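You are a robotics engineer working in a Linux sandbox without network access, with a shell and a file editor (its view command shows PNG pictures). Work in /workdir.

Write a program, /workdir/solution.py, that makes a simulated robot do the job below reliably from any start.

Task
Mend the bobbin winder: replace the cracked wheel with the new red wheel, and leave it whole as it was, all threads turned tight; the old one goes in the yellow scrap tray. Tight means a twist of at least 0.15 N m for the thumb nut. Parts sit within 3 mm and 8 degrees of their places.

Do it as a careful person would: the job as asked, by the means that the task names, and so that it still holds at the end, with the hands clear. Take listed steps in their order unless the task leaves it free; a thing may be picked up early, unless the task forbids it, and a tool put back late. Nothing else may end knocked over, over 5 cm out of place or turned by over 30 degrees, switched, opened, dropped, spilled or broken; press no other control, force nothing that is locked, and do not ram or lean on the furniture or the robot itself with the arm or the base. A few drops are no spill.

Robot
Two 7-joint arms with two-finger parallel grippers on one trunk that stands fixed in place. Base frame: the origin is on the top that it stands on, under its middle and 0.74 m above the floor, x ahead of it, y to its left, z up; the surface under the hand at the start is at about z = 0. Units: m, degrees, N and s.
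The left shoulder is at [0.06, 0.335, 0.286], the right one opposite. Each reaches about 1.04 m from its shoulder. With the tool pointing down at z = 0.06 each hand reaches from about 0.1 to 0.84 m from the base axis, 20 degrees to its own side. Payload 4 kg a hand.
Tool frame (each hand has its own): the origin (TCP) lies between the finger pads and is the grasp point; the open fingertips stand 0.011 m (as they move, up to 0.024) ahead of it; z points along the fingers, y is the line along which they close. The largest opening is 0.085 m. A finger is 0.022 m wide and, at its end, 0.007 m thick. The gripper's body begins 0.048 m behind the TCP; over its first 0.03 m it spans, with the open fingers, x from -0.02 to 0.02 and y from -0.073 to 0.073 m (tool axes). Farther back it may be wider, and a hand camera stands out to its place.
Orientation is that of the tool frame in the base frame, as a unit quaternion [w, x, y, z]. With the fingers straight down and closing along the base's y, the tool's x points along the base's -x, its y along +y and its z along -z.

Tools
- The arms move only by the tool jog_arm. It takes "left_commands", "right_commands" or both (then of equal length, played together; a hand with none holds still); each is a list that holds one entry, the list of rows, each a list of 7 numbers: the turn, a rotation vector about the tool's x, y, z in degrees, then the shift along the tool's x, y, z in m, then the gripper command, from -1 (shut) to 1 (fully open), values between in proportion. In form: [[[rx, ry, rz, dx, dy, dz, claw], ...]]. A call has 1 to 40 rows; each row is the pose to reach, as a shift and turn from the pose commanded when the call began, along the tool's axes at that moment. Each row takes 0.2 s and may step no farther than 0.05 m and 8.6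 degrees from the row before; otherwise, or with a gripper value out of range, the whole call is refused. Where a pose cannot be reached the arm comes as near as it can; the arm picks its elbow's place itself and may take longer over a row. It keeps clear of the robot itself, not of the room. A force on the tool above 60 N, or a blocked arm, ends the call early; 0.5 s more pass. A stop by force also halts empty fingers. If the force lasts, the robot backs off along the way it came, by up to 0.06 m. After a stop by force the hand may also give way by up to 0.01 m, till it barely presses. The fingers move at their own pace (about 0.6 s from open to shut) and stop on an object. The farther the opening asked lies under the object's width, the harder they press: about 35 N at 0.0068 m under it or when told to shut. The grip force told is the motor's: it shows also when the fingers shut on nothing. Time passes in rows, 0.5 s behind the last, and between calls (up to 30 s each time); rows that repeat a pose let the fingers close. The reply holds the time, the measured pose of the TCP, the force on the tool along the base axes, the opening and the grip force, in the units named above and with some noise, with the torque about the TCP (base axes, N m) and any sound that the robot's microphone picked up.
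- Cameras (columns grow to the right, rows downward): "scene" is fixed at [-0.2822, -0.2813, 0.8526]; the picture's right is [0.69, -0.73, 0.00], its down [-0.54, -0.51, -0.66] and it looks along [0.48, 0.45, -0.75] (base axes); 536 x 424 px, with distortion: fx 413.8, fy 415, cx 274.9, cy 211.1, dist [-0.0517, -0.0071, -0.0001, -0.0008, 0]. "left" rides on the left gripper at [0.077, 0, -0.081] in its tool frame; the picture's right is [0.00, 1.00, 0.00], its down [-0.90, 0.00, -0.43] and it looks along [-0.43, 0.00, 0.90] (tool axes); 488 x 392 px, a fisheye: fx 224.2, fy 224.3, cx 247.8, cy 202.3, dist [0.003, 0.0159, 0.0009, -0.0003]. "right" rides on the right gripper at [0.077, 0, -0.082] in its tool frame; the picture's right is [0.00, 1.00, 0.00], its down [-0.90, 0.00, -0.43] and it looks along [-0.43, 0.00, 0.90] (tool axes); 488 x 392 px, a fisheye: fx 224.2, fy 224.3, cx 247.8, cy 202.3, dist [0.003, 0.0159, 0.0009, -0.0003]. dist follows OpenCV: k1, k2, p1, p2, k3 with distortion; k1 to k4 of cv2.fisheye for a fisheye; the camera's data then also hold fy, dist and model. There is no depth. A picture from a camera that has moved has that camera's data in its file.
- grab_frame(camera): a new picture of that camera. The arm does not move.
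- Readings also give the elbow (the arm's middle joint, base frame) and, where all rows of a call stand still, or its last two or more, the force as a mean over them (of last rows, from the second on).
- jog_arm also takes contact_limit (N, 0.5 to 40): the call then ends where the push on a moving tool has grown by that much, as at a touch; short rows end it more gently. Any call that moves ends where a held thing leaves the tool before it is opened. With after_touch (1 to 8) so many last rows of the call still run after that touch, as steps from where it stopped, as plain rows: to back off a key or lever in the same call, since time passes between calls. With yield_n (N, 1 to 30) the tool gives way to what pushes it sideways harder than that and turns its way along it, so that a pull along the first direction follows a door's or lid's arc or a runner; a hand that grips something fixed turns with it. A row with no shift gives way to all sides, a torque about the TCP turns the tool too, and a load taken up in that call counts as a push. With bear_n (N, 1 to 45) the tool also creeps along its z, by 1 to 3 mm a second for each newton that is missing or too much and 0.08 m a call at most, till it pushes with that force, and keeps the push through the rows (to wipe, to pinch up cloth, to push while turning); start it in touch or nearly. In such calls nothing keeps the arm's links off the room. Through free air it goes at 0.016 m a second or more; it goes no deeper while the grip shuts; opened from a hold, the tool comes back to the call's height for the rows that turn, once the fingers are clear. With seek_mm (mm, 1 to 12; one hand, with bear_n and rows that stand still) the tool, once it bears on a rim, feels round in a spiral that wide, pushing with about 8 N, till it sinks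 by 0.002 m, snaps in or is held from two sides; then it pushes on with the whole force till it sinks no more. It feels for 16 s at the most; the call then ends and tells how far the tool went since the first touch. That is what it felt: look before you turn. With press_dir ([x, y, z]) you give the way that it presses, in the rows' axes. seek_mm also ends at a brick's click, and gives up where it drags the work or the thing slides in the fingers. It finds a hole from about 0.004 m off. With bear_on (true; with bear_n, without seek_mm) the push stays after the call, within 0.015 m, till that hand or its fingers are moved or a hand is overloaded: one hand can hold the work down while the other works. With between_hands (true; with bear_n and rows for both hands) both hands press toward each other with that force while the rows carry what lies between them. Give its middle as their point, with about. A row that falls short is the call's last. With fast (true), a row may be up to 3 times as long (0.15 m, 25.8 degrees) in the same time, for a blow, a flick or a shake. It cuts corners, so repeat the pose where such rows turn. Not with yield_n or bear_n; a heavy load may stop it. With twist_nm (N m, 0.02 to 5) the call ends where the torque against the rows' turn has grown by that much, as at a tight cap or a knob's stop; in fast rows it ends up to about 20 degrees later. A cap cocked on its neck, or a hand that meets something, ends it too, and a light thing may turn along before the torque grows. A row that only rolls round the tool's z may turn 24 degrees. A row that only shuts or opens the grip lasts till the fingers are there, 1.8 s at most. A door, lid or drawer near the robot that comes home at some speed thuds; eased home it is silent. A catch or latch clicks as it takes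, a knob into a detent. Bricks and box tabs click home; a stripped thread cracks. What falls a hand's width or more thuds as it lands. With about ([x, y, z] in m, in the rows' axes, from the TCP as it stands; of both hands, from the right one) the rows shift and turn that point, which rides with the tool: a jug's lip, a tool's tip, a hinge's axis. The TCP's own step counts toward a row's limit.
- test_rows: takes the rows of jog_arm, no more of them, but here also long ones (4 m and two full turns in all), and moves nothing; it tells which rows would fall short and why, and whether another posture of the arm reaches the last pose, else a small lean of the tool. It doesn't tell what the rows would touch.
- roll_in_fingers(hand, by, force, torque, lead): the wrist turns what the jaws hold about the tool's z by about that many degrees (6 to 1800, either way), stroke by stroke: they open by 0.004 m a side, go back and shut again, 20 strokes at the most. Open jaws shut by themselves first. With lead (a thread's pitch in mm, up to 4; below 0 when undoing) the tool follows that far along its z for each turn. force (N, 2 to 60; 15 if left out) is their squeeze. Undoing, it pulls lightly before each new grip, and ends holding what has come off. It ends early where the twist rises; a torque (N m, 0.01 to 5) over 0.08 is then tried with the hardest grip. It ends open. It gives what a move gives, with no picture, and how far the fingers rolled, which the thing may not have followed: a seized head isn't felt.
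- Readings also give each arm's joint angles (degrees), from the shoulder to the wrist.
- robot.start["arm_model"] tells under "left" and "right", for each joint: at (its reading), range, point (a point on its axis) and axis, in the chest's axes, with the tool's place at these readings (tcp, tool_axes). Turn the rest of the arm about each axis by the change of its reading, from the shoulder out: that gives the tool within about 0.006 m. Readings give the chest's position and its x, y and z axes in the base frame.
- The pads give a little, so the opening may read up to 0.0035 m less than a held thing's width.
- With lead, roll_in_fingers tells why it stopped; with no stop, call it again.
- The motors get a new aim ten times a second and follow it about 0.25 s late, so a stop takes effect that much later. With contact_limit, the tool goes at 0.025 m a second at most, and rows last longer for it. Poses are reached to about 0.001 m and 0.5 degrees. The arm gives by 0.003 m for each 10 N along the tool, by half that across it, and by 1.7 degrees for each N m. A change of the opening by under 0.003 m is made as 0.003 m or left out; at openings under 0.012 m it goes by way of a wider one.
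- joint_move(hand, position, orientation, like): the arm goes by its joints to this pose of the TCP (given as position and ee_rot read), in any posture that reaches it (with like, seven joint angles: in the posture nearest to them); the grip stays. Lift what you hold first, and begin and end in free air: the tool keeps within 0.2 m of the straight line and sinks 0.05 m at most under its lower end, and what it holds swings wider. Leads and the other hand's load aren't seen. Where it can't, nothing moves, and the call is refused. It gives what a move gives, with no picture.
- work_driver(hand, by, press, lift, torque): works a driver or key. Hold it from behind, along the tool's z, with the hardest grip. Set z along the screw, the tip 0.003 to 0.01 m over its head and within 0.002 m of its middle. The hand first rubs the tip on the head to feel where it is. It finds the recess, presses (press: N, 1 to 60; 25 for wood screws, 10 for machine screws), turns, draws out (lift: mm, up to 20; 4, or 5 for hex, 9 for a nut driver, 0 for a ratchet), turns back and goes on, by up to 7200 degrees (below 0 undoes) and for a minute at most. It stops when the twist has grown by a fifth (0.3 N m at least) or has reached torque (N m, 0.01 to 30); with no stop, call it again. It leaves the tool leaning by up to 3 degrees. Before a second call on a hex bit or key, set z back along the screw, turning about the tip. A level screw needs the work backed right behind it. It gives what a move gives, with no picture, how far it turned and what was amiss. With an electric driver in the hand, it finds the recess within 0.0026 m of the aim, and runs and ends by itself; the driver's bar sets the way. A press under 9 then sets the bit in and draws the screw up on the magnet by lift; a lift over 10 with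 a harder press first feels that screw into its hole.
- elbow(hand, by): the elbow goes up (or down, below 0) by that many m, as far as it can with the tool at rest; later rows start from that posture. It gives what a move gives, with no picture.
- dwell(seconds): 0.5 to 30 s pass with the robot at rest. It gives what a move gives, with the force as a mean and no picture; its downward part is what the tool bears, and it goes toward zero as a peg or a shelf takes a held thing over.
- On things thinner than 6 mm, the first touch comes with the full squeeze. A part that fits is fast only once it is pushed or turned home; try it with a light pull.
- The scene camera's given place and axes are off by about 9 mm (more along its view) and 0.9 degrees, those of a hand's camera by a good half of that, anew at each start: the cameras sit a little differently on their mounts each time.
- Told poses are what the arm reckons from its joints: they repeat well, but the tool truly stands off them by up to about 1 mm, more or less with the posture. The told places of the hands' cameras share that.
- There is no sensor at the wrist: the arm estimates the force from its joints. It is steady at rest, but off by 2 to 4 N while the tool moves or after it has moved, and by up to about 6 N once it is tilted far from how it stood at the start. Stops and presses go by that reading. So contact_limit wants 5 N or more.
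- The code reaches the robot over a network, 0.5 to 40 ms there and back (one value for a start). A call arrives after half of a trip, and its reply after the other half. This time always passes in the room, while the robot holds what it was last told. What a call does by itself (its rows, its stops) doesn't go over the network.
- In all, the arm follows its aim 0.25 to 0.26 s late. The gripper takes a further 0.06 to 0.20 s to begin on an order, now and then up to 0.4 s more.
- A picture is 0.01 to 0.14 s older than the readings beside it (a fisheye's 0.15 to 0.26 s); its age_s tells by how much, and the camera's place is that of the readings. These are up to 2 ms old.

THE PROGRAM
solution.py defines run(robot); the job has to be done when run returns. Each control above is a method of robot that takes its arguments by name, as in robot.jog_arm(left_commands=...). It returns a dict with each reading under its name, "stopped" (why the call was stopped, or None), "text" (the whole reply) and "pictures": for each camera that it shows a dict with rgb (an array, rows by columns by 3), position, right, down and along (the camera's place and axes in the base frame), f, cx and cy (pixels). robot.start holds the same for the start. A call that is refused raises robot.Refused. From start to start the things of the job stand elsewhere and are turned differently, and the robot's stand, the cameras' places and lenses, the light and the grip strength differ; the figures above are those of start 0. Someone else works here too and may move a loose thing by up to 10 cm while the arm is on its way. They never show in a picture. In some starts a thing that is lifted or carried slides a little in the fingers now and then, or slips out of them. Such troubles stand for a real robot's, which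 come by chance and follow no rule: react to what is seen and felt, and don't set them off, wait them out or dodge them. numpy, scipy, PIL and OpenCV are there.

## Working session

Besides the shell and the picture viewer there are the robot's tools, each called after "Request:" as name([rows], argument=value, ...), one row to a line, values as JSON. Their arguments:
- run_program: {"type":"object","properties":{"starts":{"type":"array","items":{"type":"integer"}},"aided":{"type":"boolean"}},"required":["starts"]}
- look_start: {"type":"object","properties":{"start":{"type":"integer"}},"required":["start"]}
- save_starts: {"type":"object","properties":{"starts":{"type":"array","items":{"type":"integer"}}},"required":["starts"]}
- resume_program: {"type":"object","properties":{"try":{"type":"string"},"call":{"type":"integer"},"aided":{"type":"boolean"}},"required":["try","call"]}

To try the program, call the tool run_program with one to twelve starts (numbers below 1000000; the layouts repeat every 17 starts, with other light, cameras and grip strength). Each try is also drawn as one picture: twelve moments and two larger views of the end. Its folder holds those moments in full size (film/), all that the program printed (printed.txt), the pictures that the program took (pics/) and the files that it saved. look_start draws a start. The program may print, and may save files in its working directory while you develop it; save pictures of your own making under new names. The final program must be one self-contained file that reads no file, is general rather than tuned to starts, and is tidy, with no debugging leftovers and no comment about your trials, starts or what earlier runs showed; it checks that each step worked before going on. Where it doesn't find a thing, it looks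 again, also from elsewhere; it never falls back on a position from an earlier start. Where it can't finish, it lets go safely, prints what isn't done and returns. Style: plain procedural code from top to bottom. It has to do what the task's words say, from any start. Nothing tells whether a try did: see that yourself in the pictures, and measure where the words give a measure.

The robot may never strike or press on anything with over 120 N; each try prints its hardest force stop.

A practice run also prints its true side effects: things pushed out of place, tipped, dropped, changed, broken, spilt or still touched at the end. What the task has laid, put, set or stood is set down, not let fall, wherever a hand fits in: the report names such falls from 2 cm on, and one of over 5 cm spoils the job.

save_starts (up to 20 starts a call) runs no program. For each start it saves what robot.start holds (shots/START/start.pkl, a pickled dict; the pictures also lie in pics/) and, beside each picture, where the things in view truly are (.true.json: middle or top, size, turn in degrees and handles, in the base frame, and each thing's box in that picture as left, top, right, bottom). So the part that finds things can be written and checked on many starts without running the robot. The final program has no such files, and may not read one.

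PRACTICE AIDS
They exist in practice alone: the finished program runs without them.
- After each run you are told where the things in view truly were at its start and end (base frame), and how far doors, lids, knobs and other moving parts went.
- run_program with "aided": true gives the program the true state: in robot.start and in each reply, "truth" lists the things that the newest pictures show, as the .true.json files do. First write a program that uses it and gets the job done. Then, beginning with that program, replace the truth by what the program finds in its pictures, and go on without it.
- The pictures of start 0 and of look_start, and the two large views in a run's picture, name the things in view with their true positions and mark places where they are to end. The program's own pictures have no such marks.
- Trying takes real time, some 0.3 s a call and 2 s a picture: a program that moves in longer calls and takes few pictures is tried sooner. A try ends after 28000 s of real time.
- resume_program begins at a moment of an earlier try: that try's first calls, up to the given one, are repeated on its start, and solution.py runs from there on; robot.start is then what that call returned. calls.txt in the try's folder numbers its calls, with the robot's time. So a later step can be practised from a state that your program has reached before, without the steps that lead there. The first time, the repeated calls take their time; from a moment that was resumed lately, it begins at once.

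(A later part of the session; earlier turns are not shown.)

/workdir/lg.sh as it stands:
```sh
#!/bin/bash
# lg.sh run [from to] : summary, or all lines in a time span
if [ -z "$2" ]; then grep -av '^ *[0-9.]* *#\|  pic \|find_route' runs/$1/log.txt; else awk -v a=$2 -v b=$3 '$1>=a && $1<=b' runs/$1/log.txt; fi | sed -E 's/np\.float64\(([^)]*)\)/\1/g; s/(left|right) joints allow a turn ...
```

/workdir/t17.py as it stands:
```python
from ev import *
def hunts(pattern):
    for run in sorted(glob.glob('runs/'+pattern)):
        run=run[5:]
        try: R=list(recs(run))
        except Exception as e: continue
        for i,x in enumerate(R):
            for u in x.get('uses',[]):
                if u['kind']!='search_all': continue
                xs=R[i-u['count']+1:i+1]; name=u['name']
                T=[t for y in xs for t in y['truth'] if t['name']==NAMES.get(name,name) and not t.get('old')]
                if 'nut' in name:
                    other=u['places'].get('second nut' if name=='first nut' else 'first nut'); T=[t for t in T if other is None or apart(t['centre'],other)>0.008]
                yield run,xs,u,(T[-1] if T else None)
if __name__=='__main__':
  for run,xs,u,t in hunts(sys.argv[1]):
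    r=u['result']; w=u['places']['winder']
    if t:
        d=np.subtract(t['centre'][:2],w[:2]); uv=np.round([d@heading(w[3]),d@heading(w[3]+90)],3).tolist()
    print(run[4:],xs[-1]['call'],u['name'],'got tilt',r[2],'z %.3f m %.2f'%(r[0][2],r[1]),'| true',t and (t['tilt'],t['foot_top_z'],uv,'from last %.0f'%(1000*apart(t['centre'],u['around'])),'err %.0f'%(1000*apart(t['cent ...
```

```bash
cd /workdir && W=260 ./lg.sh 016_start55 521 552 | grep -v "  pic" | tail -50
```

```text
 521.6   #373 l jog 5  [0.3495, -0.2515, 0.0773, 255.0, 0.2] w 0.034 0.0 F [-1.4, 1.2, 2.5] el [0.24, 0.02, 0.5]  J[150.0, -240.0]
 521.6 RESULT bobbin route setbacks 0 took 28 TRUE [0.35, -0.252] z[0.0, 0.012] yaw 136.0 tilt 0 d=[0.2, -0.5]
 521.6 ===== _drop ('first nut', 'tilt', Generator(PCG64) at 0x7F53966C4200) real 824
 524.2   #376 l jog 9  [0.1697, -0.1005, 0.0914, -78.3, -0.2] w 0.042 0.0 F [0.8, 0.0, 0.4] el [0.13, 0.11, 0.63]  J[230.0, -210.0]
 524.2 approach left [0.1699, -0.1014, 0.0267, 281.7, 0.0] 
 524.2 search_table ('first nut', 0, [0.1696, -0.1019, 0.0, 0.0], 0.26, 'TRUE [0.17, -0.102] z[0.0, 0.015] yaw -62.0 tilt 0 d=[-0.4, 0.1]') 
 525.4   #378 l jog 3  [0.1703, -0.1017, 0.0517, -78.4, -0.2] w 0.042 0.2 F [-0.5, 0.5, 1.2] el [0.14, 0.08, 0.61]  J[230.0, -190.0]
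 527.3   #379 l jog 7 {'contact_limit': 8} [0.1697, -0.1016, 0.0264, -78.2, -0.2] w 0.042 0.2 F [-0.2, 0.5, 2.3] el [0.14, 0.06, 0.6]  J[230.0, -180.0]
 528.9   #380 l jog 1  [0.1697, -0.1017, 0.0264, -78.4, -0.2] w 0.0252 40.1 F [-0.6, 0.6, 2.2] el [0.14, 0.06, 0.6]  J[230.0, -180.0]
 528.9 hold first nut [ 0.2  0.  26.4] pitch 0.0 -> 0 
 530.2   #381 l jog 4  [0.1695, -0.1018, 0.0623, -78.2, -0.1] w 0.0252 39.4 F [-0.7, 1.0, 1.2] el [0.14, 0.09, 0.62]  J[230.0, -200.0]
 530.2 find_route [[0.162, -0.097, 0.053, -107.4, 14.9], [0.162, -0.097, 0.053, -108.6, 53.9]] 
 532.3   #383 l jog 6  [0.1619, -0.0966, 0.0528, 252.8, 14.9] w 0.0252 39.4 F [-1.1, 2.0, 0.2] el [0.2, 0.13, 0.63]  J[210.0, -280.0]
 534.1   #384 l elb 0 {'by': 0.3} [0.1618, -0.0966, 0.0527, 252.9, 14.8] w 0.0252 40.1 F [-0.9, 1.7, 0.0] el [0.17, 0.12, 0.63]  left hand out of reach, approached as far as the arm can: row 1
 535.9   #385 l jog 6  [0.1617, -0.0962, 0.0524, 250.5, 37.1] w 0.0252 39.5 F [4.0, 4.7, 5.1] el [0.35, 0.2, 0.56] STOP row 5 : the arm was blocked (upper arm on something outside)J[190.0, -320.0] | the left upper arm leant on something, up to 86 N | hardest p
 535.9 !! Setback the left hand did not get where it was sent in move
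 539.7   #386 l jog 7  [0.1619, -0.099, 0.1214, 250.0, 37.2] w 0.0252 39.6 F [-0.8, 2.9, 0.5] el [0.3, 0.25, 0.62] STOP row 7 : the arm was blocked (upper arm on something outside)J[200.0, -310.0] | the left upper arm leant on something, up to 57 N | hardest p
 541.3   #388 l jog 4  [0.156, -0.1027, 0.1255, 248.5, 38.3] w 0.0252 39.6 F [-4.1, -0.4, 3.1] el [0.3, 0.25, 0.62] STOP row 2 : the arm was blocked (upper arm on something outside)J[200.0, -310.0] | the left upper arm leant on something, up to 62 N | hardest 
 541.3 !! Setback the left hand did not get where it was sent in move
 542.4   #390 l jog 4  [0.1509, -0.105, 0.1282, 247.2, 39.0] w 0.0252 39.1 F [-7.5, -1.0, 6.9] el [0.3, 0.25, 0.62] STOP row 2 : the arm was blocked (upper arm on something outside)J[200.0, -310.0] | the left upper arm leant on something, up to 62 N | hardest 
 542.4 !! Setback the left hand did not get where it was sent in move
 543.5   #392 l jog 4  [0.1485, -0.108, 0.1324, 246.0, 39.8] w 0.0252 39.7 F [-9.0, -2.6, 6.8] el [0.3, 0.25, 0.62] STOP row 2 : the arm was blocked (upper arm on something outside)J[190.0, -320.0] | the left upper arm leant on something, up to 70 N | hardest 
 543.5 !! Setback the left hand did not get where it was sent in move
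 545.1   #394 l jog 4  [0.1497, -0.1085, 0.1327, 245.9, 39.8] w 0.0252 39.6 F [-4.9, -0.9, 5.6] el [0.3, 0.25, 0.62] STOP row 2 : the arm was blocked (upper arm on something outside)J[190.0, -320.0] | the left upper arm leant on something, up to 55 N | hardest
 545.1 !! Setback the left hand did not get where it was sent in move
 546.7   #396 l jog 4  [0.1456, -0.1115, 0.136, 244.8, 40.6] w 0.0252 39.8 F [-5.4, 0.2, 7.5] el [0.3, 0.25, 0.62] STOP row 2 : the arm was blocked (upper arm on something outside)J[190.0, -320.0] | the left upper arm leant on something, up to 63 N | hardest p
 546.7 !! Setback the left hand did not get where it was sent in move
 546.7 find_route NONE to [0.0773, -0.2251, 0.0704, -33.6, 53.9] 
 546.7 find_route [[0.318, -0.221, 0.115, -33.6, 53.9], [0.284, -0.123, 0.08, 18.7, 40.6], [0.146, -0.112, 0.098, 7.2, 47.4], [0.078, -0.127, 0.136, 25.1, 53.1], [0.077, -0.225, 0.07, -33.6, 53.9]] 
 546.7 REFUSED jog_arm row 1 steps farther than a row can; nothing moved {'left_commands': [[[-0.5398031112061195, 0.3794750715295719, -9.504782848756339, -0.000816541008737474, -0.016589132220235996, 0.004236998136009343, -1.0], [4.097135886209945, 1.08825011
 548.5   #399 l jog 5  [0.1462, -0.1115, 0.135, 244.4, 40.4] w 0.0252 39.8 F [0.5, 2.5, 2.5] el [0.3, 0.24, 0.62] STOP row 2 : the arm was blocked (upper arm on something outside)J[190.0, -320.0] | the left upper arm leant on something, up to 65 N | hardest pr
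 548.5 !! Setback the left hand did not get where it was sent in move
 550.5   #401 l jog 11  [0.1405, -0.1137, 0.1395, 242.9, 40.3] w 0.0252 39.6 F [-1.3, 1.8, 0.8] el [0.3, 0.25, 0.62] STOP row 2 : the arm was blocked (upper arm on something outside)J[190.0, -320.0] | the left upper arm leant on something, up to 58 N | hardest
 550.5 !! Setback the left hand did not get where it was sent in move
 550.5 end real 876
```

```bash
cd /workdir && W=200 ./lg.sh 016_start66 | awk '$1>=300' | head -70
```

```text
 301.6 approach left [0.1857, -0.3555, 0.0267, -44.5, 0.0] 
 301.6 search_table ('bobbin', 0, [0.1859, -0.3548, 0.0, 0.0], 0.42, 'TRUE [0.185, -0.356] z[0.0, 0.012] yaw -45.0 tilt 0 d=[0.9, 1.2]') 
 305.7 hold bobbin [-0.5 -0.  26.6] pitch 0.0 -> 0 
 309.2 DROPPED bobbin route [0.2608, -0.2815, 0.057, -44.8] from z 0.096
 309.2 ===== take_off ('bobbin',) real 542
 311.5 approach left [0.2608, -0.1615, 0.16, 300.0, 0.0] 
 313.1 approach left [0.1808, -0.2015, 0.16, 270.0, 0.0] 
 315.3 approach left [0.3408, -0.2815, 0.16, 240.0, 0.0] 
 315.3 search_table ('bobbin', 0, [0.112, -0.3649, 0.0, 0.0], -0.26, 'TRUE [0.104, -0.367] z[-0.003, 0.022] yaw 116.0 tilt 90 d=[8.0, 2.1]') 
 315.3 search_table ('bobbin', 90, [0.1068, -0.3722, 0.0, -78.2], -0.08, 'TRUE [0.104, -0.367] z[-0.003, 0.022] yaw 116.0 tilt 90 d=[2.8, -5.2]') 
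 315.3 search_heaps ('bobbin', [0.2524, -0.2766, 0.0512, 0.0], 0.04, '0.022] yaw 116.0 tilt 90 d=[148.4, 90.4]') 
 315.3 search_all ('bobbin', 0, [0.2524, -0.2766, 0.0512, 0.0], 0.04, 'TRUE [0.104, -0.367] z[-0.003, 0.022] yaw 116.0 tilt 90 d=[148.4, 90.4]') cpu 1.2
 319.0 approach left [0.3008, -0.2015, 0.16, 300.0, 0.0] 
 321.4 approach left [0.2208, -0.1615, 0.16, 240.0, 0.0] 
 324.0 approach left [0.2208, -0.2815, 0.16, 300.0, 0.0] 
 324.0 search_table ('bobbin', 0, [0.4058, -0.1309, 0.0, 0.0], -0.2, 'TRUE [0.104, -0.367] z[-0.003, 0.022] yaw 116.0 tilt 90 d=[301.8, 236.1]') 
 324.0 search_table ('bobbin', 90, [0.1095, -0.3686, 0.0, 115.8], -0.05, 'TRUE [0.104, -0.367] z[-0.003, 0.022] yaw 116.0 tilt 90 d=[5.5, -1.6]') 
 324.0 search_heaps ('bobbin', [0.3121, -0.3353, 0.0091, 0.0], 0.09, '0.022] yaw 116.0 tilt 90 d=[208.1, 31.7]') 
 324.0 search_all ('bobbin', 0, [0.3121, -0.3353, 0.0091, 0.0], 0.09, 'TRUE [0.104, -0.367] z[-0.003, 0.022] yaw 116.0 tilt 90 d=[208.1, 31.7]') cpu 1.4
 324.0 approach left None 
 324.0 approach left None 
 332.4 approach right [0.3137, -0.3369, 0.0368, 315.0, -8.0] 
 335.9 !! Setback the bobbin was not between the fingers in close_on
 344.9 approach left [0.2721, -0.2153, 0.16, 330.0, 0.0] 
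 347.3 approach left [0.2321, -0.2553, 0.16, 270.0, 0.0] 
 349.0 approach left [0.3521, -0.2953, 0.16, 270.0, 0.0] 
 349.0 search_table ('bobbin', 0, [0.3257, -0.3235, 0.0, 0.0], -0.29, 'TRUE [0.104, -0.367] z[-0.003, 0.022] yaw 116.0 tilt 90 d=[221.7, 43.5]') 
 349.0 search_table ('bobbin', 90, [0.2334, -0.1911, 0.0, -141.4], -0.26, 'TRUE [0.104, -0.367] z[-0.003, 0.022] yaw 116.0 tilt 90 d=[129.4, 175.9]') 
 349.0 search_heaps ('bobbin', [0.3149, -0.3351, 0.0021, 0.0], 0.08, '0.022] yaw 116.0 tilt 90 d=[210.9, 31.9]') 
 349.0 search_all ('bobbin', 0, [0.3149, -0.3351, 0.0021, 0.0], 0.08, 'TRUE [0.104, -0.367] z[-0.003, 0.022] yaw 116.0 tilt 90 d=[210.9, 31.9]') cpu 1.3
 352.7 approach left [0.2721, -0.2153, 0.16, 330.0, 0.0] 
 355.2 approach left [0.2321, -0.2553, 0.16, 270.0, 0.0] 
 357.0 approach left [0.3521, -0.2953, 0.16, 270.0, 0.0] 
 357.0 search_table ('bobbin', 0, [0.3244, -0.3222, 0.0, 0.0], -0.29, 'TRUE [0.104, -0.367] z[-0.003, 0.022] yaw 116.0 tilt 90 d=[220.4, 44.8]') 
 357.0 search_table ('bobbin', 90, [0.2331, -0.1915, 0.0, 35.8], -0.27, 'TRUE [0.104, -0.367] z[-0.003, 0.022] yaw 116.0 tilt 90 d=[129.1, 175.5]') 
 357.0 search_heaps ('bobbin', [0.2965, -0.3324, 0.052, 0.0], 0.06, '0.022] yaw 116.0 tilt 90 d=[192.5, 34.6]') 
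 357.0 search_all ('bobbin', 0, [0.2965, -0.3324, 0.052, 0.0], 0.06, 'TRUE [0.104, -0.367] z[-0.003, 0.022] yaw 116.0 tilt 90 d=[192.5, 34.6]') cpu 1.3
 367.7 search_table ('bobbin', 0, [0.2388, 0.0606, 0.0, 0.0], -0.14, 'TRUE [0.104, -0.367] z[-0.003, 0.022] yaw 116.0 tilt 90 d=[134.8, 427.6]') 
 372.3 approach left [0.1588, 0.1406, 0.13, 0.0, 0.0] 
 374.7 approach left [0.1588, 0.1006, 0.16, 300.0, 0.0] 
 378.7 approach left [0.2388, -0.0194, 0.16, 30.0, 0.0] 
 378.7 search_table ('bobbin', 0, [0.0941, -0.0779, 0.0, 0.0], -0.14, 'TRUE [0.104, -0.367] z[-0.003, 0.022] yaw 116.0 tilt 90 d=[-9.9, 289.1]') 
 378.7 search_table ('bobbin', 90, [0.0901, -0.0759, 0.0, -77.6], 0.0, 'TRUE [0.104, -0.367] z[-0.003, 0.022] yaw 116.0 tilt 90 d=[-13.9, 291.1]') 
 378.7 search_heaps ('bobbin', [0.2388, 0.0606, 0.03, 0.0], -0.65, '.022] yaw 116.0 tilt 90 d=[134.8, 427.6]') 
 378.7 search_all ('bobbin', 90, [0.0901, -0.0759, 0.0, -77.6], 0.0, 'TRUE [0.104, -0.367] z[-0.003, 0.022] yaw 116.0 tilt 90 d=[-13.9, 291.1]') 
 393.3 search_table ('bobbin', 0, [0.3256, -0.3234, 0.0, 0.0], -0.13, 'TRUE [0.104, -0.367] z[-0.003, 0.022] yaw 116.0 tilt 90 d=[221.6, 43.6]') 
 397.8 approach left [0.3256, -0.2034, 0.16, 300.0, 0.0] 
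 399.4 approach left [0.2456, -0.2434, 0.16, 270.0, 0.0] 
 401.1 approach left [0.3656, -0.2834, 0.16, 270.0, 0.0] 
 401.1 search_table ('bobbin', 0, [0.3257, -0.3235, 0.0, 0.0], -0.26, 'TRUE [0.104, -0.367] z[-0.003, 0.022] yaw 116.0 tilt 90 d=[221.7, 43.5]') 
 401.1 search_table ('bobbin', 90, [0.2219, -0.1843, 0.0, -138.6], -0.2, 'TRUE [0.104, -0.367] z[-0.003, 0.022] yaw 116.0 tilt 90 d=[117.9, 182.7]') 
 401.1 search_heaps ('bobbin', [0.299, -0.3307, 0.0555, 0.0], 0.05, '0.022] yaw 116.0 tilt 90 d=[195.0, 36.3]') 
 401.1 search_all ('bobbin', 0, [0.299, -0.3307, 0.0555, 0.0], 0.05, 'TRUE [0.104, -0.367] z[-0.003, 0.022] yaw 116.0 tilt 90 d=[195.0, 36.3]') cpu 1.6
 412.6 search_table ('bobbin', 0, [-0.1371, -0.006, 0.0, 0.0], -0.07, 'TRUE [0.104, -0.367] z[-0.003, 0.022] yaw 116.0 tilt 90 d=[-241.1, 361.0]') 
 412.6   test: left hand would fall short: row 5, 6, 7, 8, 9 (row 5: the arm would meet the robot's body; short by 0.088 m and 8.0 degrees; another posture of the arm reaches the last p
 428.1 approach left [-0.0571, 0.114, 0.16, 210.0, 0.0] 
 433.8 approach left [-0.2171, -0.006, 0.16, 300.0, 0.0] 
 438.3 approach left [-0.0971, 0.114, 0.16, 240.0, 0.0] 
 438.3 search_table ('bobbin', 0, [-0.0985, -0.036, 0.0, 0.0], -0.28, 'TRUE [0.104, -0.367] z[-0.003, 0.022] yaw 116.0 tilt 90 d=[-202.5, 331.0]') 
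 438.3 search_table ('bobbin', 90, [-0.1556, 0.1475, 0.0, -186.3], -0.25, 'TRUE [0.104, -0.367] z[-0.003, 0.022] yaw 116.0 tilt 90 d=[-259.6, 514.5]') cpu 1.1
 438.3 search_heaps ('bobbin', [-0.1371, -0.006, 0.03, 0.0], -0.65, '022] yaw 116.0 tilt 90 d=[-241.1, 361.0]') 
 438.3 search_all ('bobbin', 90, [-0.1556, 0.1475, 0.0, -186.3], -0.25, 'TRUE [0.104, -0.367] z[-0.003, 0.022] yaw 116.0 tilt 90 d=[-259.6, 514.5]') cpu 1.2
 438.3 approach left None 
 438.3 approach left None 
 438.3 !! Setback there is no clear way back for the left hand in pick
 438.3   test: left hand would fall short: row 5, 8, 9, 10, 11, 12 (row 5: the arm would meet the robot's body; short by 0.019 m and 6.0 degrees; another posture of the arm reaches the 
 438.3   test: left hand would fall short: row 4, 5, 6, 7, 8, 9 (row 4: the arm would meet the robot's body; short by 0.108 m and 9.0 degrees; another posture of the arm reaches the las
 438.3   test: left hand would fall short: row 4, 6, 7, 8 (row 4: the arm would meet the robot's body; short by 0.023 m and 4.0 degrees; another posture of the arm reaches the last pose
 438.3   test: left hand would fall short: row 5, 6, 7, 8, 9 (row 5: the arm would meet the robot's body; short by 0.037 m and 4.0 degrees; another posture of the arm reaches the last p
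 438.3   test: left hand would fall short: row 2, 3, 4, 5, 6, 7, 8, 9 (row 2: the arm would meet the robot's body; short by 0.164 m and 17.0 degrees; another posture of the arm reaches 
```

```bash
cd /workdir && W=200 ./lg.sh 016_start63 | awk '$1>=360' | grep -v "approach\|search_table\|search_heaps" | head -90
```

```text
 362.4 DROPPED crank route [0.1876, -0.1948, 0.043, 320.7] from z 0.101
 362.4 ===== take_off ('crank',) real 603
 371.3 search_all ('crank', 0, [0.2087, -0.138, 0.0, 139.6], 0.36, 'TRUE [0.208, -0.139] z[0.0, 0.032] yaw 140.0 tilt 0 d=[0.7, 1.0]') 
 379.8 !! Setback the crank was not between the fingers in close_on
 392.4 search_all ('crank', 0, [0.2094, -0.1395, 0.0005, 141.3], 0.25, 'TRUE [0.209, -0.139] z[0.0, 0.032] yaw 141.0 tilt 0 d=[0.4, -0.5]') 
 401.2 !! Setback the crank was not between the fingers in close_on
 416.2 search_all ('crank', 0, [0.2099, -0.1395, 0.0, 145.2], 0.29, 'TRUE [0.209, -0.139] z[0.0, 0.032] yaw 141.0 tilt 0 d=[0.9, -0.5]') 
 426.2 !! Setback the crank was not between the fingers in close_on
 443.9 search_all ('crank', 0, [0.2099, -0.1407, 0.001, 141.6], 0.29, 'TRUE [0.21, -0.14] z[0.0, 0.032] yaw 141.0 tilt 0 d=[-0.1, -0.7]') 
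 458.8 !! Setback the crank was not between the fingers in close_on
 472.7 search_all ('crank', 0, [0.2259, -0.141, 0.0, 146.1], 0.25, 'TRUE [0.226, -0.14] z[0.0, 0.032] yaw 145.0 tilt 0 d=[-0.1, -1.0]') 
 485.5 !! Setback the crank was not between the fingers in close_on
 501.2 search_all ('crank', 0, [0.2267, -0.1412, 0.0, 142.0], 0.19, 'TRUE [0.226, -0.14] z[0.0, 0.032] yaw 145.0 tilt 0 d=[0.7, -1.2]') 
 513.3 search_all ('crank', 0, [0.2266, -0.1417, 0.0, 141.6], 0.18, 'TRUE [0.226, -0.14] z[0.0, 0.032] yaw 145.0 tilt 0 d=[0.6, -1.7]') 
 536.7 search_all ('crank', 0, [0.2261, -0.141, 0.0, 146.7], 0.22, 'TRUE [0.226, -0.14] z[0.0, 0.032] yaw 145.0 tilt 0 d=[0.1, -1.0]') 
 550.4 !! Setback the crank was not between the fingers in close_on
 562.4 search_all ('crank', 0, [0.2263, -0.141, 0.0, 143.5], 0.29, 'TRUE [0.226, -0.141] z[0.0, 0.032] yaw 145.0 tilt 0 d=[0.3, 0.0]') 
 572.6 hold crank [-8.7  0.  25.1] pitch 0.0 -> 0 
 583.5 RESULT crank route setbacks 6 took 221 TRUE [0.094, -0.101] z[0.0, 0.032] yaw -169.0 tilt 0 d=[1.0, -1.6]
 583.5 ===== _drop ('bobbin', 'tilt', Generator(PCG64) at 0x7FE82FDC4200) real 882
 591.5 hold bobbin [-0.2  0.  27. ] pitch 0.0 -> 0 
 592.9   test: left hand would fall short: row 7, 8 (row 7: the arm would meet the robot's body; short by 0.009 m and 16.0 degrees; another posture of the arm reaches the last pose)
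 592.9   test: left hand would fall short: row 7, 8 (row 7: the arm would meet the robot's body; short by 0.02 m and 14.0 degrees; another posture of the arm reaches the last pose)
 592.9   test: left hand would fall short: row 7 (row 7: the arm would meet the robot's body; short by 0.024 m and 14.0 degrees; another posture of the arm reaches the last pose)
 592.9   test: left hand would fall short: row 4 (row 4: the arm would meet the robot's body; short by 0.061 m and 22.0 degrees; another posture of the arm reaches the last pose)
 603.6 DROPPED bobbin tilt [-0.0099, -0.2673, 0.0, 360.1] from z 0.08
 603.6 ===== take_off ('bobbin',) real 915
 612.8   test: left hand would fall short: row 1, 2, 3 (row 1: the arm would meet the robot's body; short by 0.017 m and 7.0 degrees; another posture of the arm reaches the last pose)
 612.8   test: left hand would fall short: row 1, 2, 3 (row 1: the arm would meet the robot's body; short by 0.017 m and 7.0 degrees; another posture of the arm reaches the last pose)
 612.8   test: left hand would fall short: row 1, 2 (row 1: the arm would meet the robot's body; short by 0.031 m and 10.0 degrees; another posture of the arm reaches the last pose)
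 612.8   test: left hand would fall short: row 1, 2 (row 1: the arm would meet the robot's body; short by 0.031 m and 10.0 degrees; another posture of the arm reaches the last pose)
 612.8   test: left hand would fall short: row 1, 2, 3 (row 1: the arm would meet the robot's body; short by 0.047 m and 21.0 degrees; another posture of the arm reaches the last pose)
 612.8   test: left hand would fall short: row 1, 2, 3 (row 1: the arm would meet the robot's body; short by 0.047 m and 21.0 degrees; another posture of the arm reaches the last pose)
 612.8   test: left hand would fall short: row 1, 2, 3 (row 1: the arm would meet the robot's body; short by 0.012 m and 7.0 degrees; another posture of the arm reaches the last pose)
 612.8   test: left hand would fall short: row 1, 2, 3 (row 1: the arm would meet the robot's body; short by 0.012 m and 7.0 degrees; another posture of the arm reaches the last pose)
 612.8   test: left hand would fall short: row 1, 2, 3 (row 1: the arm would meet the robot's body; short by 0.041 m and 22.0 degrees; another posture of the arm reaches the last pose)
 612.8   test: left hand would fall short: row 1, 2, 3 (row 1: the arm would meet the robot's body; short by 0.041 m and 22.0 degrees; another posture of the arm reaches the last pose)
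 612.8   test: left hand would fall short: row 1, 2, 3 (row 1: the arm would meet the robot's body; short by 0.03 m and 10.0 degrees; another posture of the arm reaches the last pose)
 612.8   test: left hand would fall short: row 1, 2, 3 (row 1: the arm would meet the robot's body; short by 0.03 m and 10.0 degrees; another posture of the arm reaches the last pose)
 612.8   test: left hand would fall short: row 1, 2, 3, 4, 5 (row 1: the arm would meet the robot's body; short by 0.019 m and 12.0 degrees; another posture of the arm reaches the last 
 612.8   test: left hand would fall short: row 1, 2, 3, 4 (row 1: the arm would meet the robot's body; short by 0.03 m and 19.0 degrees; another posture of the arm reaches the last pose
 612.8   test: left hand would fall short: row 1, 2 (row 1: the arm would meet the robot's body; short by 0.046 m and 12.0 degrees; another posture of the arm reaches the last pose)
 612.8   test: left hand would fall short: row 1, 2 (row 1: the arm would meet the robot's body; short by 0.046 m and 12.0 degrees; another posture of the arm reaches the last pose)
 612.8   test: left hand would fall short: row 1, 2 (row 1: the arm would meet the robot's body; short by 0.012 m and 7.0 degrees; another posture of the arm reaches the last pose)
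 612.8   test: left hand would fall short: row 1, 2 (row 1: the arm would meet the robot's body; short by 0.012 m and 7.0 degrees; another posture of the arm reaches the last pose)
 612.8   test: left hand would fall short: row 1, 2, 3 (row 1: the arm would meet the robot's body; short by 0.027 m and 11.0 degrees; another posture of the arm reaches the last pose)
 612.8   test: left hand would fall short: row 1, 2, 3 (row 1: the arm would meet the robot's body; short by 0.027 m and 11.0 degrees; another posture of the arm reaches the last pose)
 612.8   test: left hand would fall short: row 1, 2, 3 (row 1: the arm would meet the robot's body; short by 0.031 m and 10.0 degrees; another posture of the arm reaches the last pose)
 612.8   test: left hand would fall short: row 1, 2, 3 (row 1: the arm would meet the robot's body; short by 0.031 m and 10.0 degrees; another posture of the arm reaches the last pose)
 612.8   test: left hand would fall short: row 1, 2 (row 1: the arm would meet the robot's body; short by 0.071 m and 14.0 degrees; another posture of the arm reaches the last pose)
 612.8   test: left hand would fall short: row 1, 2 (row 1: the arm would meet the robot's body; short by 0.071 m and 14.0 degrees; another posture of the arm reaches the last pose)
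 612.8   test: left hand would fall short: row 2, 3 (row 2: the arm would meet the robot's body; short by 0.01 m and 15.0 degrees; another posture of the arm reaches the last pose)
 612.8   test: left hand would fall short: row 2, 3 (row 2: the arm would meet the robot's body; short by 0.01 m and 15.0 degrees; another posture of the arm reaches the last pose)
 619.5 search_all ('bobbin', 90, [-0.0067, -0.2554, 0.0, -130.5], 0.19, 'TRUE [-0.008, -0.256] z[-0.003, 0.022] yaw 153.0 tilt 90 d=[1.3, 0.6]') cpu 1.1
 619.5   test: left hand would fall short: row 4, 5 (row 4: the arm would meet the robot's body; short by 0.009 m and 1.0 degrees; no clear posture reaches the last pose from here; it d
 619.5   test: left hand would fall short: row 4, 5 (row 4: the arm would meet the robot's body; short by 0.005 m and 4.0 degrees; no clear posture reaches the last pose from here; it d
 619.5   test: left hand would fall short: row 1, 2, 3, 4, 5, 6 (row 1: the arm would meet the robot's body; short by 0.004 m and 8.0 degrees; no clear posture reaches the last pose fro
 619.5   test: left hand would fall short: row 1, 2, 3, 4, 5, 6 (row 1: the arm would meet the robot's body; short by 0.004 m and 9.0 degrees; no clear posture reaches the last pose fro
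 619.5   test: left hand would fall short: row 2, 3 (row 2: the arm would meet the robot's body; short by 0.012 m and 2.0 degrees; no clear posture reaches the last pose from here; it d
 619.5   test: left hand would fall short: row 2, 3 (row 2: the arm would meet the robot's body; short by 0.012 m and 1.0 degrees; no clear posture reaches the last pose from here; it d
 619.5   test: left hand would fall short: row 1, 2, 3, 4, 5, 6 (row 1: the arm would meet the robot's body; short by 0.004 m and 11.0 degrees; no clear posture reaches the last pose fr
 619.5   test: left hand would fall short: row 1, 2, 3, 4, 5, 6 (row 1: the arm would meet the robot's body; short by 0.004 m and 10.0 degrees; no clear posture reaches the last pose fr
 630.6   test: left hand would fall short: row 3, 4 (row 3: the arm would meet the robot's body; short by 0.112 m and 7.0 degrees; another posture of the arm reaches the last pose)
 630.6   test: left hand would fall short: row 3, 4 (row 3: the arm would meet the robot's body; short by 0.097 m and 5.0 degrees; another posture of the arm reaches the last pose)
 639.0   test: left hand would fall short: row 1, 2 (row 1: the arm would meet the robot's body; short by 0.07 m and 0.0 degrees; another posture of the arm reaches the last pose)
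 639.0   test: left hand would fall short: row 1, 2 (row 1: the arm would meet the robot's body; short by 0.07 m and 0.0 degrees; another posture of the arm reaches the last pose)
 643.7 search_all ('bobbin', 90, [-0.0074, -0.2564, 0.0, -118.6], 0.18, 'TRUE [-0.008, -0.256] z[-0.003, 0.022] yaw 153.0 tilt 90 d=[0.6, -0.4]') cpu 1.0
 643.7   test: left hand would fall short: row 3 (row 3: the arm would meet the robot's body; short by 0.043 m and 0.0 degrees; no clear posture reaches the last pose from here; it does
 643.7   test: left hand would fall short: row 3 (row 3: the arm would meet the robot's body; short by 0.043 m and 0.0 degrees; no clear posture reaches the last pose from here; it does
 652.4 hold bobbin [-2.2  0.  19.5] pitch 32.0 -> 62 askew
 655.6   test: left hand would fall short: row 1, 2, 3, 4, 5 (row 1: the arm would meet the robot's body; short by 0.011 m and 5.0 degrees; another posture of the arm reaches the last p
 655.6   test: left hand would fall short: row 4, 5 (row 4: the arm would meet the robot's body; short by 0.005 m and 3.0 degrees; another posture of the arm reaches the last pose)
 655.6   test: left hand would fall short: row 1 (row 1: the arm would meet the robot's body; short by 0.006 m and 4.0 degrees; another posture of the arm reaches the last pose)
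 655.6   test: left hand would fall short: row 1 (row 1: the arm would meet the robot's body; short by 0.007 m and 3.0 degrees; another posture of the arm reaches the last pose)
 655.6   test: left hand would fall short: row 3 (row 3: the arm would meet the robot's body; short by 0.01 m and 6.0 degrees; another posture of the arm reaches the last pose)
 655.6   test: left hand would fall short: row 1 (row 1: the arm would meet the robot's body; short by 0.016 m and 8.0 degrees; another posture of the arm reaches the last pose)
 655.6   test: left hand would fall short: row 3, 6, 7 (row 3: the arm would meet the robot's body; short by 0.02 m and 15.0 degrees; another posture of the arm reaches the last pose)
 655.6   test: left hand would fall short: row 2, 4, 5 (row 2: the arm would meet the robot's body; short by 0.037 m and 30.0 degrees; another posture of the arm reaches the last pose)
 655.6   test: left hand would fall short: row 3, 4, 5, 6, 7, 8 (row 3: the arm would meet the robot's body; short by 0.031 m and 23.0 degrees; another posture of the arm reaches the la
 655.6   test: left hand would fall short: row 3 (row 3: the arm would meet the robot's body; short by 0.095 m and 34.0 degrees; another posture of the arm reaches the last pose)
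 655.6   test: left hand would fall short: row 3, 4, 5 (row 3: the arm would meet the robot's body; short by 0.075 m and 37.0 degrees; another posture of the arm reaches the last pose)
 655.6   test: left hand would fall short: row 4, 5 (row 4: the arm would meet the robot's body; short by 0.035 m and 31.0 degrees; another posture of the arm reaches the last pose)
 655.6   test: left hand would fall short: row 3, 5, 6 (row 3: the arm would meet the robot's body; short by 0.054 m and 36.0 degrees; another posture of the arm reaches the last pose)
 655.6   test: left hand would fall short: row 6, 7, 8 (row 6: the arm would meet the robot's body; short by 0.036 m and 17.0 degrees; another posture of the arm reaches the last pose)
 655.6   test: left hand would fall short: row 1, 2, 3, 4 (row 1: the arm would meet the robot's body; short by 0.028 m and 10.0 degrees; another posture of the arm reaches the last pos
 655.6   test: left hand would fall short: row 3 (row 3: the arm would meet the robot's body; short by 0.007 m and 3.0 degrees; another posture of the arm reaches the last pose)
 655.6   test: left hand would fall short: row 2, 4, 5 (row 2: the arm would meet the robot's body; short by 0.013 m and 19.0 degrees; another posture of the arm reaches the last pose)
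 655.6   test: left hand would fall short: row 3, 4, 5 (row 3: the arm would meet the robot's body; short by 0.022 m and 29.0 degrees; another posture of the arm reaches the last pose)
 655.6   test: left hand would fall short: row 3, 4, 5 (row 3: the arm would meet the robot's body; short by 0.081 m and 44.0 degrees; another posture of the arm reaches the last pose)
 655.6   test: left hand would fall short: row 2, 4, 5 (row 2: the arm would meet the robot's body; short by 0.005 m and 4.0 degrees; another posture of the arm reaches the last pose)
```

```bash
cd /workdir && W=220 ./lg.sh 016_start63 371 380 | grep -v "  pic"; echo; W=200 ./lg.sh 016_start63 | awk '$1>=655' | grep -v "test:\|search_table\|search_heaps" | head -30; cat shw.sh; cat t18.py | head -30
```

```text
 371.3   #248 l jog 6  [0.2279, -0.1542, 0.1598, 269.8, -0.2] w 0.085 0.2 F [-0.6, 0.5, 0.7] el [0.12, 0.09, 0.63]  J[200.0, -220.0]
 371.3 approach left [0.2276, -0.1548, 0.16, 270.0, 0.0] 
 371.3 search_table ('crank', 0, [0.2087, -0.1385, 0.0, 144.1], 0.3, 'TRUE [0.208, -0.139] z[0.0, 0.032] yaw 140.0 tilt 0 d=[0.7, 0.5]') 
 371.3 search_table ('crank', 95, [0.21, -0.1441, 0.0, 155.0], 0.04, 'TRUE [0.208, -0.139] z[0.0, 0.032] yaw 140.0 tilt 0 d=[2.0, -5.1]') 
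 371.3 search_table ('crank', 144, [0.203, -0.1431, 0.0, 36.6], 0.09, 'TRUE [0.208, -0.139] z[0.0, 0.032] yaw 140.0 tilt 0 d=[-5.0, -4.1]') 
 371.3 search_heaps ('crank', [0.2087, -0.138, 0.0, 139.6], 0.36, '.0, 0.032] yaw 140.0 tilt 0 d=[0.7, 1.0]') 
 371.3 search_all ('crank', 0, [0.2087, -0.138, 0.0, 139.6], 0.36, 'TRUE [0.208, -0.139] z[0.0, 0.032] yaw 140.0 tilt 0 d=[0.7, 1.0]') 
 374.1   #251 l jog 5  [0.209, -0.1381, 0.089, 259.8, -0.1] w 0.0566 0.1 F [-0.7, -0.9, 1.0] el [0.12, 0.07, 0.61]  J[200.0, -190.0]
 374.1 approach left [0.2087, -0.138, 0.0253, 259.6, 0.0] 
 375.3   #252 l jog 3  [0.2086, -0.1379, 0.0498, 259.8, -0.1] w 0.0566 0.0 F [-0.9, -1.4, 0.7] el [0.13, 0.05, 0.59]  J[200.0, -180.0]
 377.2   #253 l jog 7 {'contact_limit': 8} [0.2091, -0.1385, 0.0252, 259.8, -0.1] w 0.0566 0.2 F [0.5, -0.3, 2.4] el [0.13, 0.04, 0.58]  J[200.0, -180.0]
 378.8   #254 l jog 1  [0.2087, -0.1389, 0.0254, 259.4, -0.1] w 0.0468 32.3 F [0.8, -1.0, 2.5] el [0.13, 0.04, 0.58]  J[200.0, -180.0]
 379.8   #255 l jog 1  [0.2087, -0.1389, 0.0254, 259.4, -0.1] w 0.0566 0.1 F [0.7, -1.0, 2.4] el [0.13, 0.04, 0.58]  J[200.0, -180.0]
 379.8 !! Setback the crank was not between the fingers in close_on

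 655.6 approach left None cpu 2.6
 655.6 !! Setback there is no room to set the bobbin down in park
 660.5 approach left None cpu 2.5
 660.5 !! Setback there is no room to set the bobbin down in park
 660.5 approach left None cpu 2.7
 660.5 !! Setback there is no room to set the bobbin down in park
 686.7 !! Setback the left hand did not get where it was sent in move
 727.7 approach left [-0.0061, -0.2409, 0.0111, -44.9, 62.0] 
 742.8 approach left [-0.0746, -0.1726, 0.16, 0.0, 0.0] 
 746.9 approach left [-0.1146, -0.2126, 0.16, 300.0, 0.0] 
 752.8 approach left [0.0454, -0.1726, 0.16, 240.0, 0.0] 
 752.8 search_all ('bobbin', 90, [0.0107, -0.2554, 0.0, 138.6], 0.16, 'TRUE [0.011, -0.256] z[-0.003, 0.022] yaw -132.0 tilt 90 d=[-0.3, 0.6]') 
 762.5 approach left [0.0054, -0.1726, 0.16, 330.0, 0.0] 
 766.7 approach left [-0.0746, -0.1326, 0.16, 270.0, 0.0] 
 770.3 approach left [-0.1146, -0.2926, 0.16, 330.0, 0.0] 
 770.3 search_all ('bobbin', 90, [0.0117, -0.2566, 0.0, 131.6], 0.12, 'TRUE [0.011, -0.256] z[-0.003, 0.022] yaw -132.0 tilt 90 d=[0.7, -0.6]') 
 792.4 !! Setback the left hand did not get where it was sent in move
 795.9 !! Setback the left hand did not get where it was sent in move
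 796.9 !! Setback the left hand did not get where it was sent in move
 798.8 !! Setback the left hand did not get where it was sent in move
 800.0 !! Setback the left hand did not get where it was sent in move
 800.0 RESULT bobbin tilt STUCK the left hand did not get where it was sent
 800.0 ===== _drop ('first nut', 'route', Generator(PCG64) at 0x7FE82FDC4200) real 1287
 801.8 !! Setback the left hand did not get where it was sent in move
 808.9 approach left [0.095, -0.1921, 0.0267, -32.5, 0.0] 
 813.6 hold first nut [ 0.   0.  27.3] pitch 0.0 -> 0 
 816.6 RESULT first nut route STUCK harness: no pose
 819.3 approach left [0.0953, -0.1923, 0.0273, -17.5, 0.0] 
 833.4 !! Setback the left hand did not get where it was sent in move
 833.4 end real 1339
#!/bin/bash
# shw.sh run fromcall tocall
awk -v a=$2 -v b=$3 '{ if (match($0,/#[0-9]+/)) n=substr($0,RSTART+1,RLENGTH-1)+0; if (n>=a && n<=b) print }' runs/$1/log.txt | sed -E 's/np\.float64\(([^)]*)\)/\1/g; s/(left|right) joints allow a turn about the tool.s z of: /J/; s/; the commanded pose[^J]*//; s/stopped in row/row/; s/the force on the tool changed by as much as was asked/touch/; s/\((left|right) hand\)//; s/\| (the (left|right) |hardest|stops so).*//' | cut -c1-${W:-190}
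from t17 import *
want={tuple(a.split(':')) for a in sys.argv[2:]}
ims=[]
for run,xs,u,t in hunts('014*'):
    if (run[9:],str(xs[-1]['call'])) not in want: continue
    row=[]
    for x in xs[:3]:
        v=make_view(x['pic'],u['mount']); im=x['pic']['rgb'][:,:,::-1].copy()
        for p,c in ((u['result'][0][:3]+[0,0,0.01],(0,0,255)),(np.array(t['centre']) if t else None,(0,255,0))):
            if p is None: continue
            a,b=project(v,np.array(p,float)[None]); cv2.circle(im,(int(a[0]),int(b[0])),22,c,1)
        for n,p in u['places'].items():
            a,b=project(v,np.array(p[:3],float)[None]); cv2.putText(im,n[:3],(int(a[0]),int(b[0])),0,0.4,(255,0,0))
        row.append(im)
    ims.append(np.hstack(row))
cv2.imwrite(sys.argv[1],np.vstack(ims))
```

```bash
cd /workdir && W=200 ./lg.sh 016_start58 | awk '$1>=210 && $1<=461' | grep -v "test:\|search_table\|search_heaps\|approach" | head -40; echo;  W=200 ./lg.sh 016_start62 | awk '$1>=222 && $1<=822' | grep -v "test:\|search_table\|search_heaps\|approach" | head -50
```

```text
 210.3 DROPPED first nut route [0.1654, -0.189, 0.052, -29.8] from z 0.091
 210.3 ===== take_off ('first nut',) real 403
 217.6 search_all ('first nut', 180, [0.0841, -0.206, 0.0, 0.0], 0.39, 'TRUE [0.084, -0.205] z[0.0, 0.015] yaw -53.0 tilt 180 d=[0.1, -1.0]') 
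 227.9 hold first nut [ 8.   0.  28.7] pitch -32.0 -> 62 askew
 230.9 !! Setback there is no room to set the first nut down in park
 236.9 !! Setback there is no room to set the first nut down in park
 236.9 !! Setback there is no room to set the first nut down in park
 236.9 !! Setback there is no room to set the first nut down in park
 236.9 !! Setback there is no room to set the first nut down in park
 315.4 search_all ('first nut', 90, [-0.0, -0.2503, 0.0, -45.0], 0.17, 'TRUE [-0.001, -0.248] z[-0.004, 0.03] yaw 47.0 tilt 90 d=[1.0, -2.3]') 
 324.9 search_all ('first nut', 90, [0.0006, -0.2502, 0.0, -43.6], 0.16, 'TRUE [-0.001, -0.248] z[-0.004, 0.03] yaw 47.0 tilt 90 d=[1.6, -2.2]') 
 356.3 search_all ('first nut', 90, [-0.0004, -0.2498, 0.0, -38.7], 0.16, 'TRUE [-0.001, -0.248] z[-0.004, 0.03] yaw 47.0 tilt 90 d=[0.6, -1.8]') 
 383.9 search_all ('first nut', 90, [0.0003, -0.2506, 0.0, -41.4], 0.17, 'TRUE [-0.001, -0.248] z[-0.004, 0.03] yaw 47.0 tilt 90 d=[1.3, -2.6]') 
 405.0 search_all ('first nut', 90, [0.0003, -0.2493, 0.0, -44.0], 0.16, 'TRUE [-0.001, -0.248] z[-0.004, 0.03] yaw 47.0 tilt 90 d=[1.3, -1.3]') 
 419.0 hold first nut [ 0.2 -0.  14.8] pitch -8.0 -> -32 askew
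 444.2 search_all ('first nut', 0, [0.0242, -0.1731, 0.0, 0.0], 0.47, 'TRUE [0.025, -0.173] z[0.0, 0.015] yaw 63.0 tilt 0 d=[-0.8, -0.1]') 
 451.3 hold first nut [-0.5 -0.  27.1] pitch 0.0 -> 0 
 460.3 RESULT first nut route setbacks 5 took 250 TRUE [0.066, -0.177] z[0.0, 0.015] yaw 48.0 tilt 0 d=[-1.0, 0.2]
 460.3 ===== _drop ('red wheel', 'route', Generator(PCG64) at 0x7F58CB4C8200) real 1068

 222.3 DROPPED first nut route [0.1676, -0.1889, 0.052, 75.3] from z 0.092
 222.3 ===== take_off ('first nut',) real 420
 230.8 search_all ('first nut', 180, [0.096, -0.1606, 0.0, 0.0], 0.4, 'TRUE [0.094, -0.16] z[0.0, 0.015] yaw 154.0 tilt 180 d=[2.0, -0.6]') 
 240.9 hold first nut [ 7.2 -0.  28.9] pitch -32.0 -> 62 askew
 250.9 !! Setback the first nut slipped out of the fingers in follow
 274.6 search_all ('first nut', 180, [-0.1539, -0.1022, 0.0, 0.0], 0.4, 'TRUE [-0.153, -0.102] z[0.0, 0.015] yaw -134.0 tilt 180 d=[-0.9, -0.2]') 
 284.4 hold first nut [ 7.4 -0.  28.2] pitch -32.0 -> 62 askew
 300.7 !! Setback the first nut slipped out of the fingers in follow
 318.2 search_all ('first nut', 180, [-0.064, -0.1631, 0.0, 0.0], 0.36, 'TRUE [-0.064, -0.163] z[0.0, 0.015] yaw -45.0 tilt 180 d=[0.0, -0.1]') 
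 326.7 hold first nut [ 7.4  0.  27.4] pitch -32.0 -> 62 askew
 370.3 search_all ('first nut', 90, [0.0773, -0.2216, 0.0, -31.7], 0.22, 'TRUE [0.074, -0.22] z[-0.005, 0.031] yaw 61.0 tilt 90 d=[3.3, -1.6]') 
 380.2 hold first nut [-0.2 -0.  16.6] pitch 24.0 -> 62 askew
 413.1 search_all ('first nut', 0, [0.0699, -0.2179, 0.0, 0.0], 0.51, 'TRUE [0.069, -0.218] z[0.0, 0.015] yaw 117.0 tilt 0 d=[0.9, 0.1]') 
 427.6 hold first nut [ 0.1  0.  26.6] pitch 0.0 -> 0 
 430.0 !! Setback the first nut slipped out of the fingers in follow
 441.8 search_all ('first nut', 0, [0.0723, -0.2097, 0.0, 0.0], 0.45, 'TRUE [0.071, -0.21] z[0.0, 0.015] yaw 101.0 tilt 0 d=[1.3, 0.3]') 
 455.8 hold first nut [-0.1  0.  26.5] pitch 0.0 -> 0 
 467.2 RESULT first nut route setbacks 3 took 245 TRUE [0.095, -0.191] z[0.0, 0.015] yaw 11.0 tilt 0 d=[0.4, -0.6]
 467.2 ===== _drop ('crank', 'tilt', Generator(PCG64) at 0x7F8A3DAC8200) real 769
 479.6 hold crank [ 0.  -0.  25.4] pitch 0.0 -> 0 
 496.6 DROPPED crank tilt [0.0213, -0.1018, 0.0, 135.1] from z 0.054
 496.6 ===== take_off ('crank',) real 812
 508.1 search_all ('crank', 0, [0.0387, -0.0848, 0.0, 123.5], 0.34, 'TRUE [0.038, -0.085] z[0.0, 0.032] yaw 126.0 tilt 0 d=[0.7, 0.2]') 
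 516.7 hold crank [-9.1 -0.  25.9] pitch 0.0 -> 0 
 522.1 !! Setback the left hand did not get where it was sent in move
 537.1 RESULT crank tilt setbacks 1 took 40 TRUE [0.167, -0.313] z[0.0, 0.032] yaw 172.0 tilt 0 d=[4.2, 0.5]
 537.1 ===== _drop ('bobbin', 'route', Generator(PCG64) at 0x7F8A3DAC8200) real 889
 549.3 hold bobbin [-0.  -0.  26.4] pitch 0.0 -> 0 
 555.5 DROPPED bobbin route [0.262, -0.2817, 0.057, 135.1] from z 0.096
 555.5 ===== take_off ('bobbin',) real 912
 566.7 search_all ('bobbin', 90, [0.3389, -0.2475, 0.0, -80.4], 0.21, 'TRUE [0.339, -0.248] z[-0.004, 0.024] yaw 14.0 tilt 90 d=[-0.1, 0.5]') 
 566.7 !! Setback there is no clear way back for the left hand in pick
 572.5 search_all ('bobbin', 90, [0.3381, -0.2479, 0.0, -71.6], 0.18, 'TRUE [0.339, -0.248] z[-0.004, 0.024] yaw 14.0 tilt 90 d=[-0.9, 0.1]') 
 572.5 !! Setback there is no clear way back for the left hand in pick
 579.7 search_all ('bobbin', 90, [0.34, -0.248, 0.0, -73.3], 0.18, 'TRUE [0.339, -0.248] z[-0.004, 0.024] yaw 14.0 tilt 90 d=[1.0, -0.0]') 
 596.7 search_all ('bobbin', 90, [0.3388, -0.247, 0.0, 111.2], 0.18, 'TRUE [0.339, -0.248] z[-0.004, 0.024] yaw 14.0 tilt 90 d=[-0.2, 1.0]') 
 616.7 search_all ('bobbin', 90, [0.3404, -0.2474, 0.0, 100.0], 0.17, 'TRUE [0.339, -0.248] z[-0.004, 0.024] yaw 14.0 tilt 90 d=[1.4, 0.6]') 
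 623.8 search_all ('bobbin', 90, [0.3388, -0.2471, 0.0, 102.8], 0.23, 'TRUE [0.339, -0.248] z[-0.004, 0.024] yaw 14.0 tilt 90 d=[-0.2, 0.9]') 
 641.5 search_all ('bobbin', 90, [0.3396, -0.2465, 0.0, 107.0], 0.21, 'TRUE [0.339, -0.248] z[-0.004, 0.024] yaw 14.0 tilt 90 d=[0.6, 1.5]') 
 675.0 search_all ('bobbin', 90, [0.3393, -0.2491, 0.0, -77.9], 0.17, 'TRUE [0.339, -0.248] z[-0.004, 0.024] yaw 14.0 tilt 90 d=[0.3, -1.1]') 
 680.5 search_all ('bobbin', 90, [0.3385, -0.2475, 0.0, -79.3], 0.15, 'TRUE [0.339, -0.248] z[-0.004, 0.024] yaw 14.0 tilt 90 d=[-0.5, 0.5]') 
 703.2 search_all ('bobbin', 90, [0.2554, 0.1167, 0.0, 63.5], -0.22, 'TRUE [0.339, -0.248] z[-0.004, 0.024] yaw 14.0 tilt 90 d=[-83.6, 364.7]') 
 726.0 search_all ('bobbin', 90, [-0.066, 0.1616, 0.0, 64.2], -0.14, 'TRUE [0.339, -0.248] z[-0.004, 0.024] yaw 14.0 tilt 90 d=[-405.0, 409.6]') 
 743.0 search_all ('bobbin', 0, [-0.1325, -0.0192, 0.0, 0.0], -0.01, 'TRUE [0.339, -0.248] z[-0.004, 0.024] yaw 14.0 tilt 90 d=[-471.5, 228.8]') cpu 1.0
 743.0 !! Setback there is no clear way back for the left hand in pick
 743.0 search_all ('bobbin', 0, [0.2093, -0.3082, 0.0, 0.0], -0.65, 'TRUE [0.339, -0.248] z[-0.004, 0.024] yaw 14.0 tilt 90 d=[-129.7, -60.2]') cpu 1.0
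 743.0 search_all ('bobbin', 0, [0.2093, -0.3082, 0.0, 0.0], -0.65, 'TRUE [0.339, -0.248] z[-0.004, 0.024] yaw 14.0 tilt 90 d=[-129.7, -60.2]') cpu 1.0
 773.8 search_all ('bobbin', 90, [-0.1026, 0.0234, 0.0, 77.6], -0.27, 'TRUE [0.339, -0.248] z[-0.004, 0.024] yaw 14.0 tilt 90 d=[-441.6, 271.4]') 
 792.7 search_all ('bobbin', 0, [0.0359, 0.043, 0.0, 0.0], -0.22, 'TRUE [0.339, -0.248] z[-0.004, 0.024] yaw 14.0 tilt 90 d=[-303.1, 291.0]') 
 807.8 search_all ('bobbin', 90, [0.154, -0.3986, 0.0, -82.8], -0.05, 'TRUE [0.339, -0.248] z[-0.004, 0.024] yaw 14.0 tilt 90 d=[-185.0, -150.6]') cpu 1.1
```

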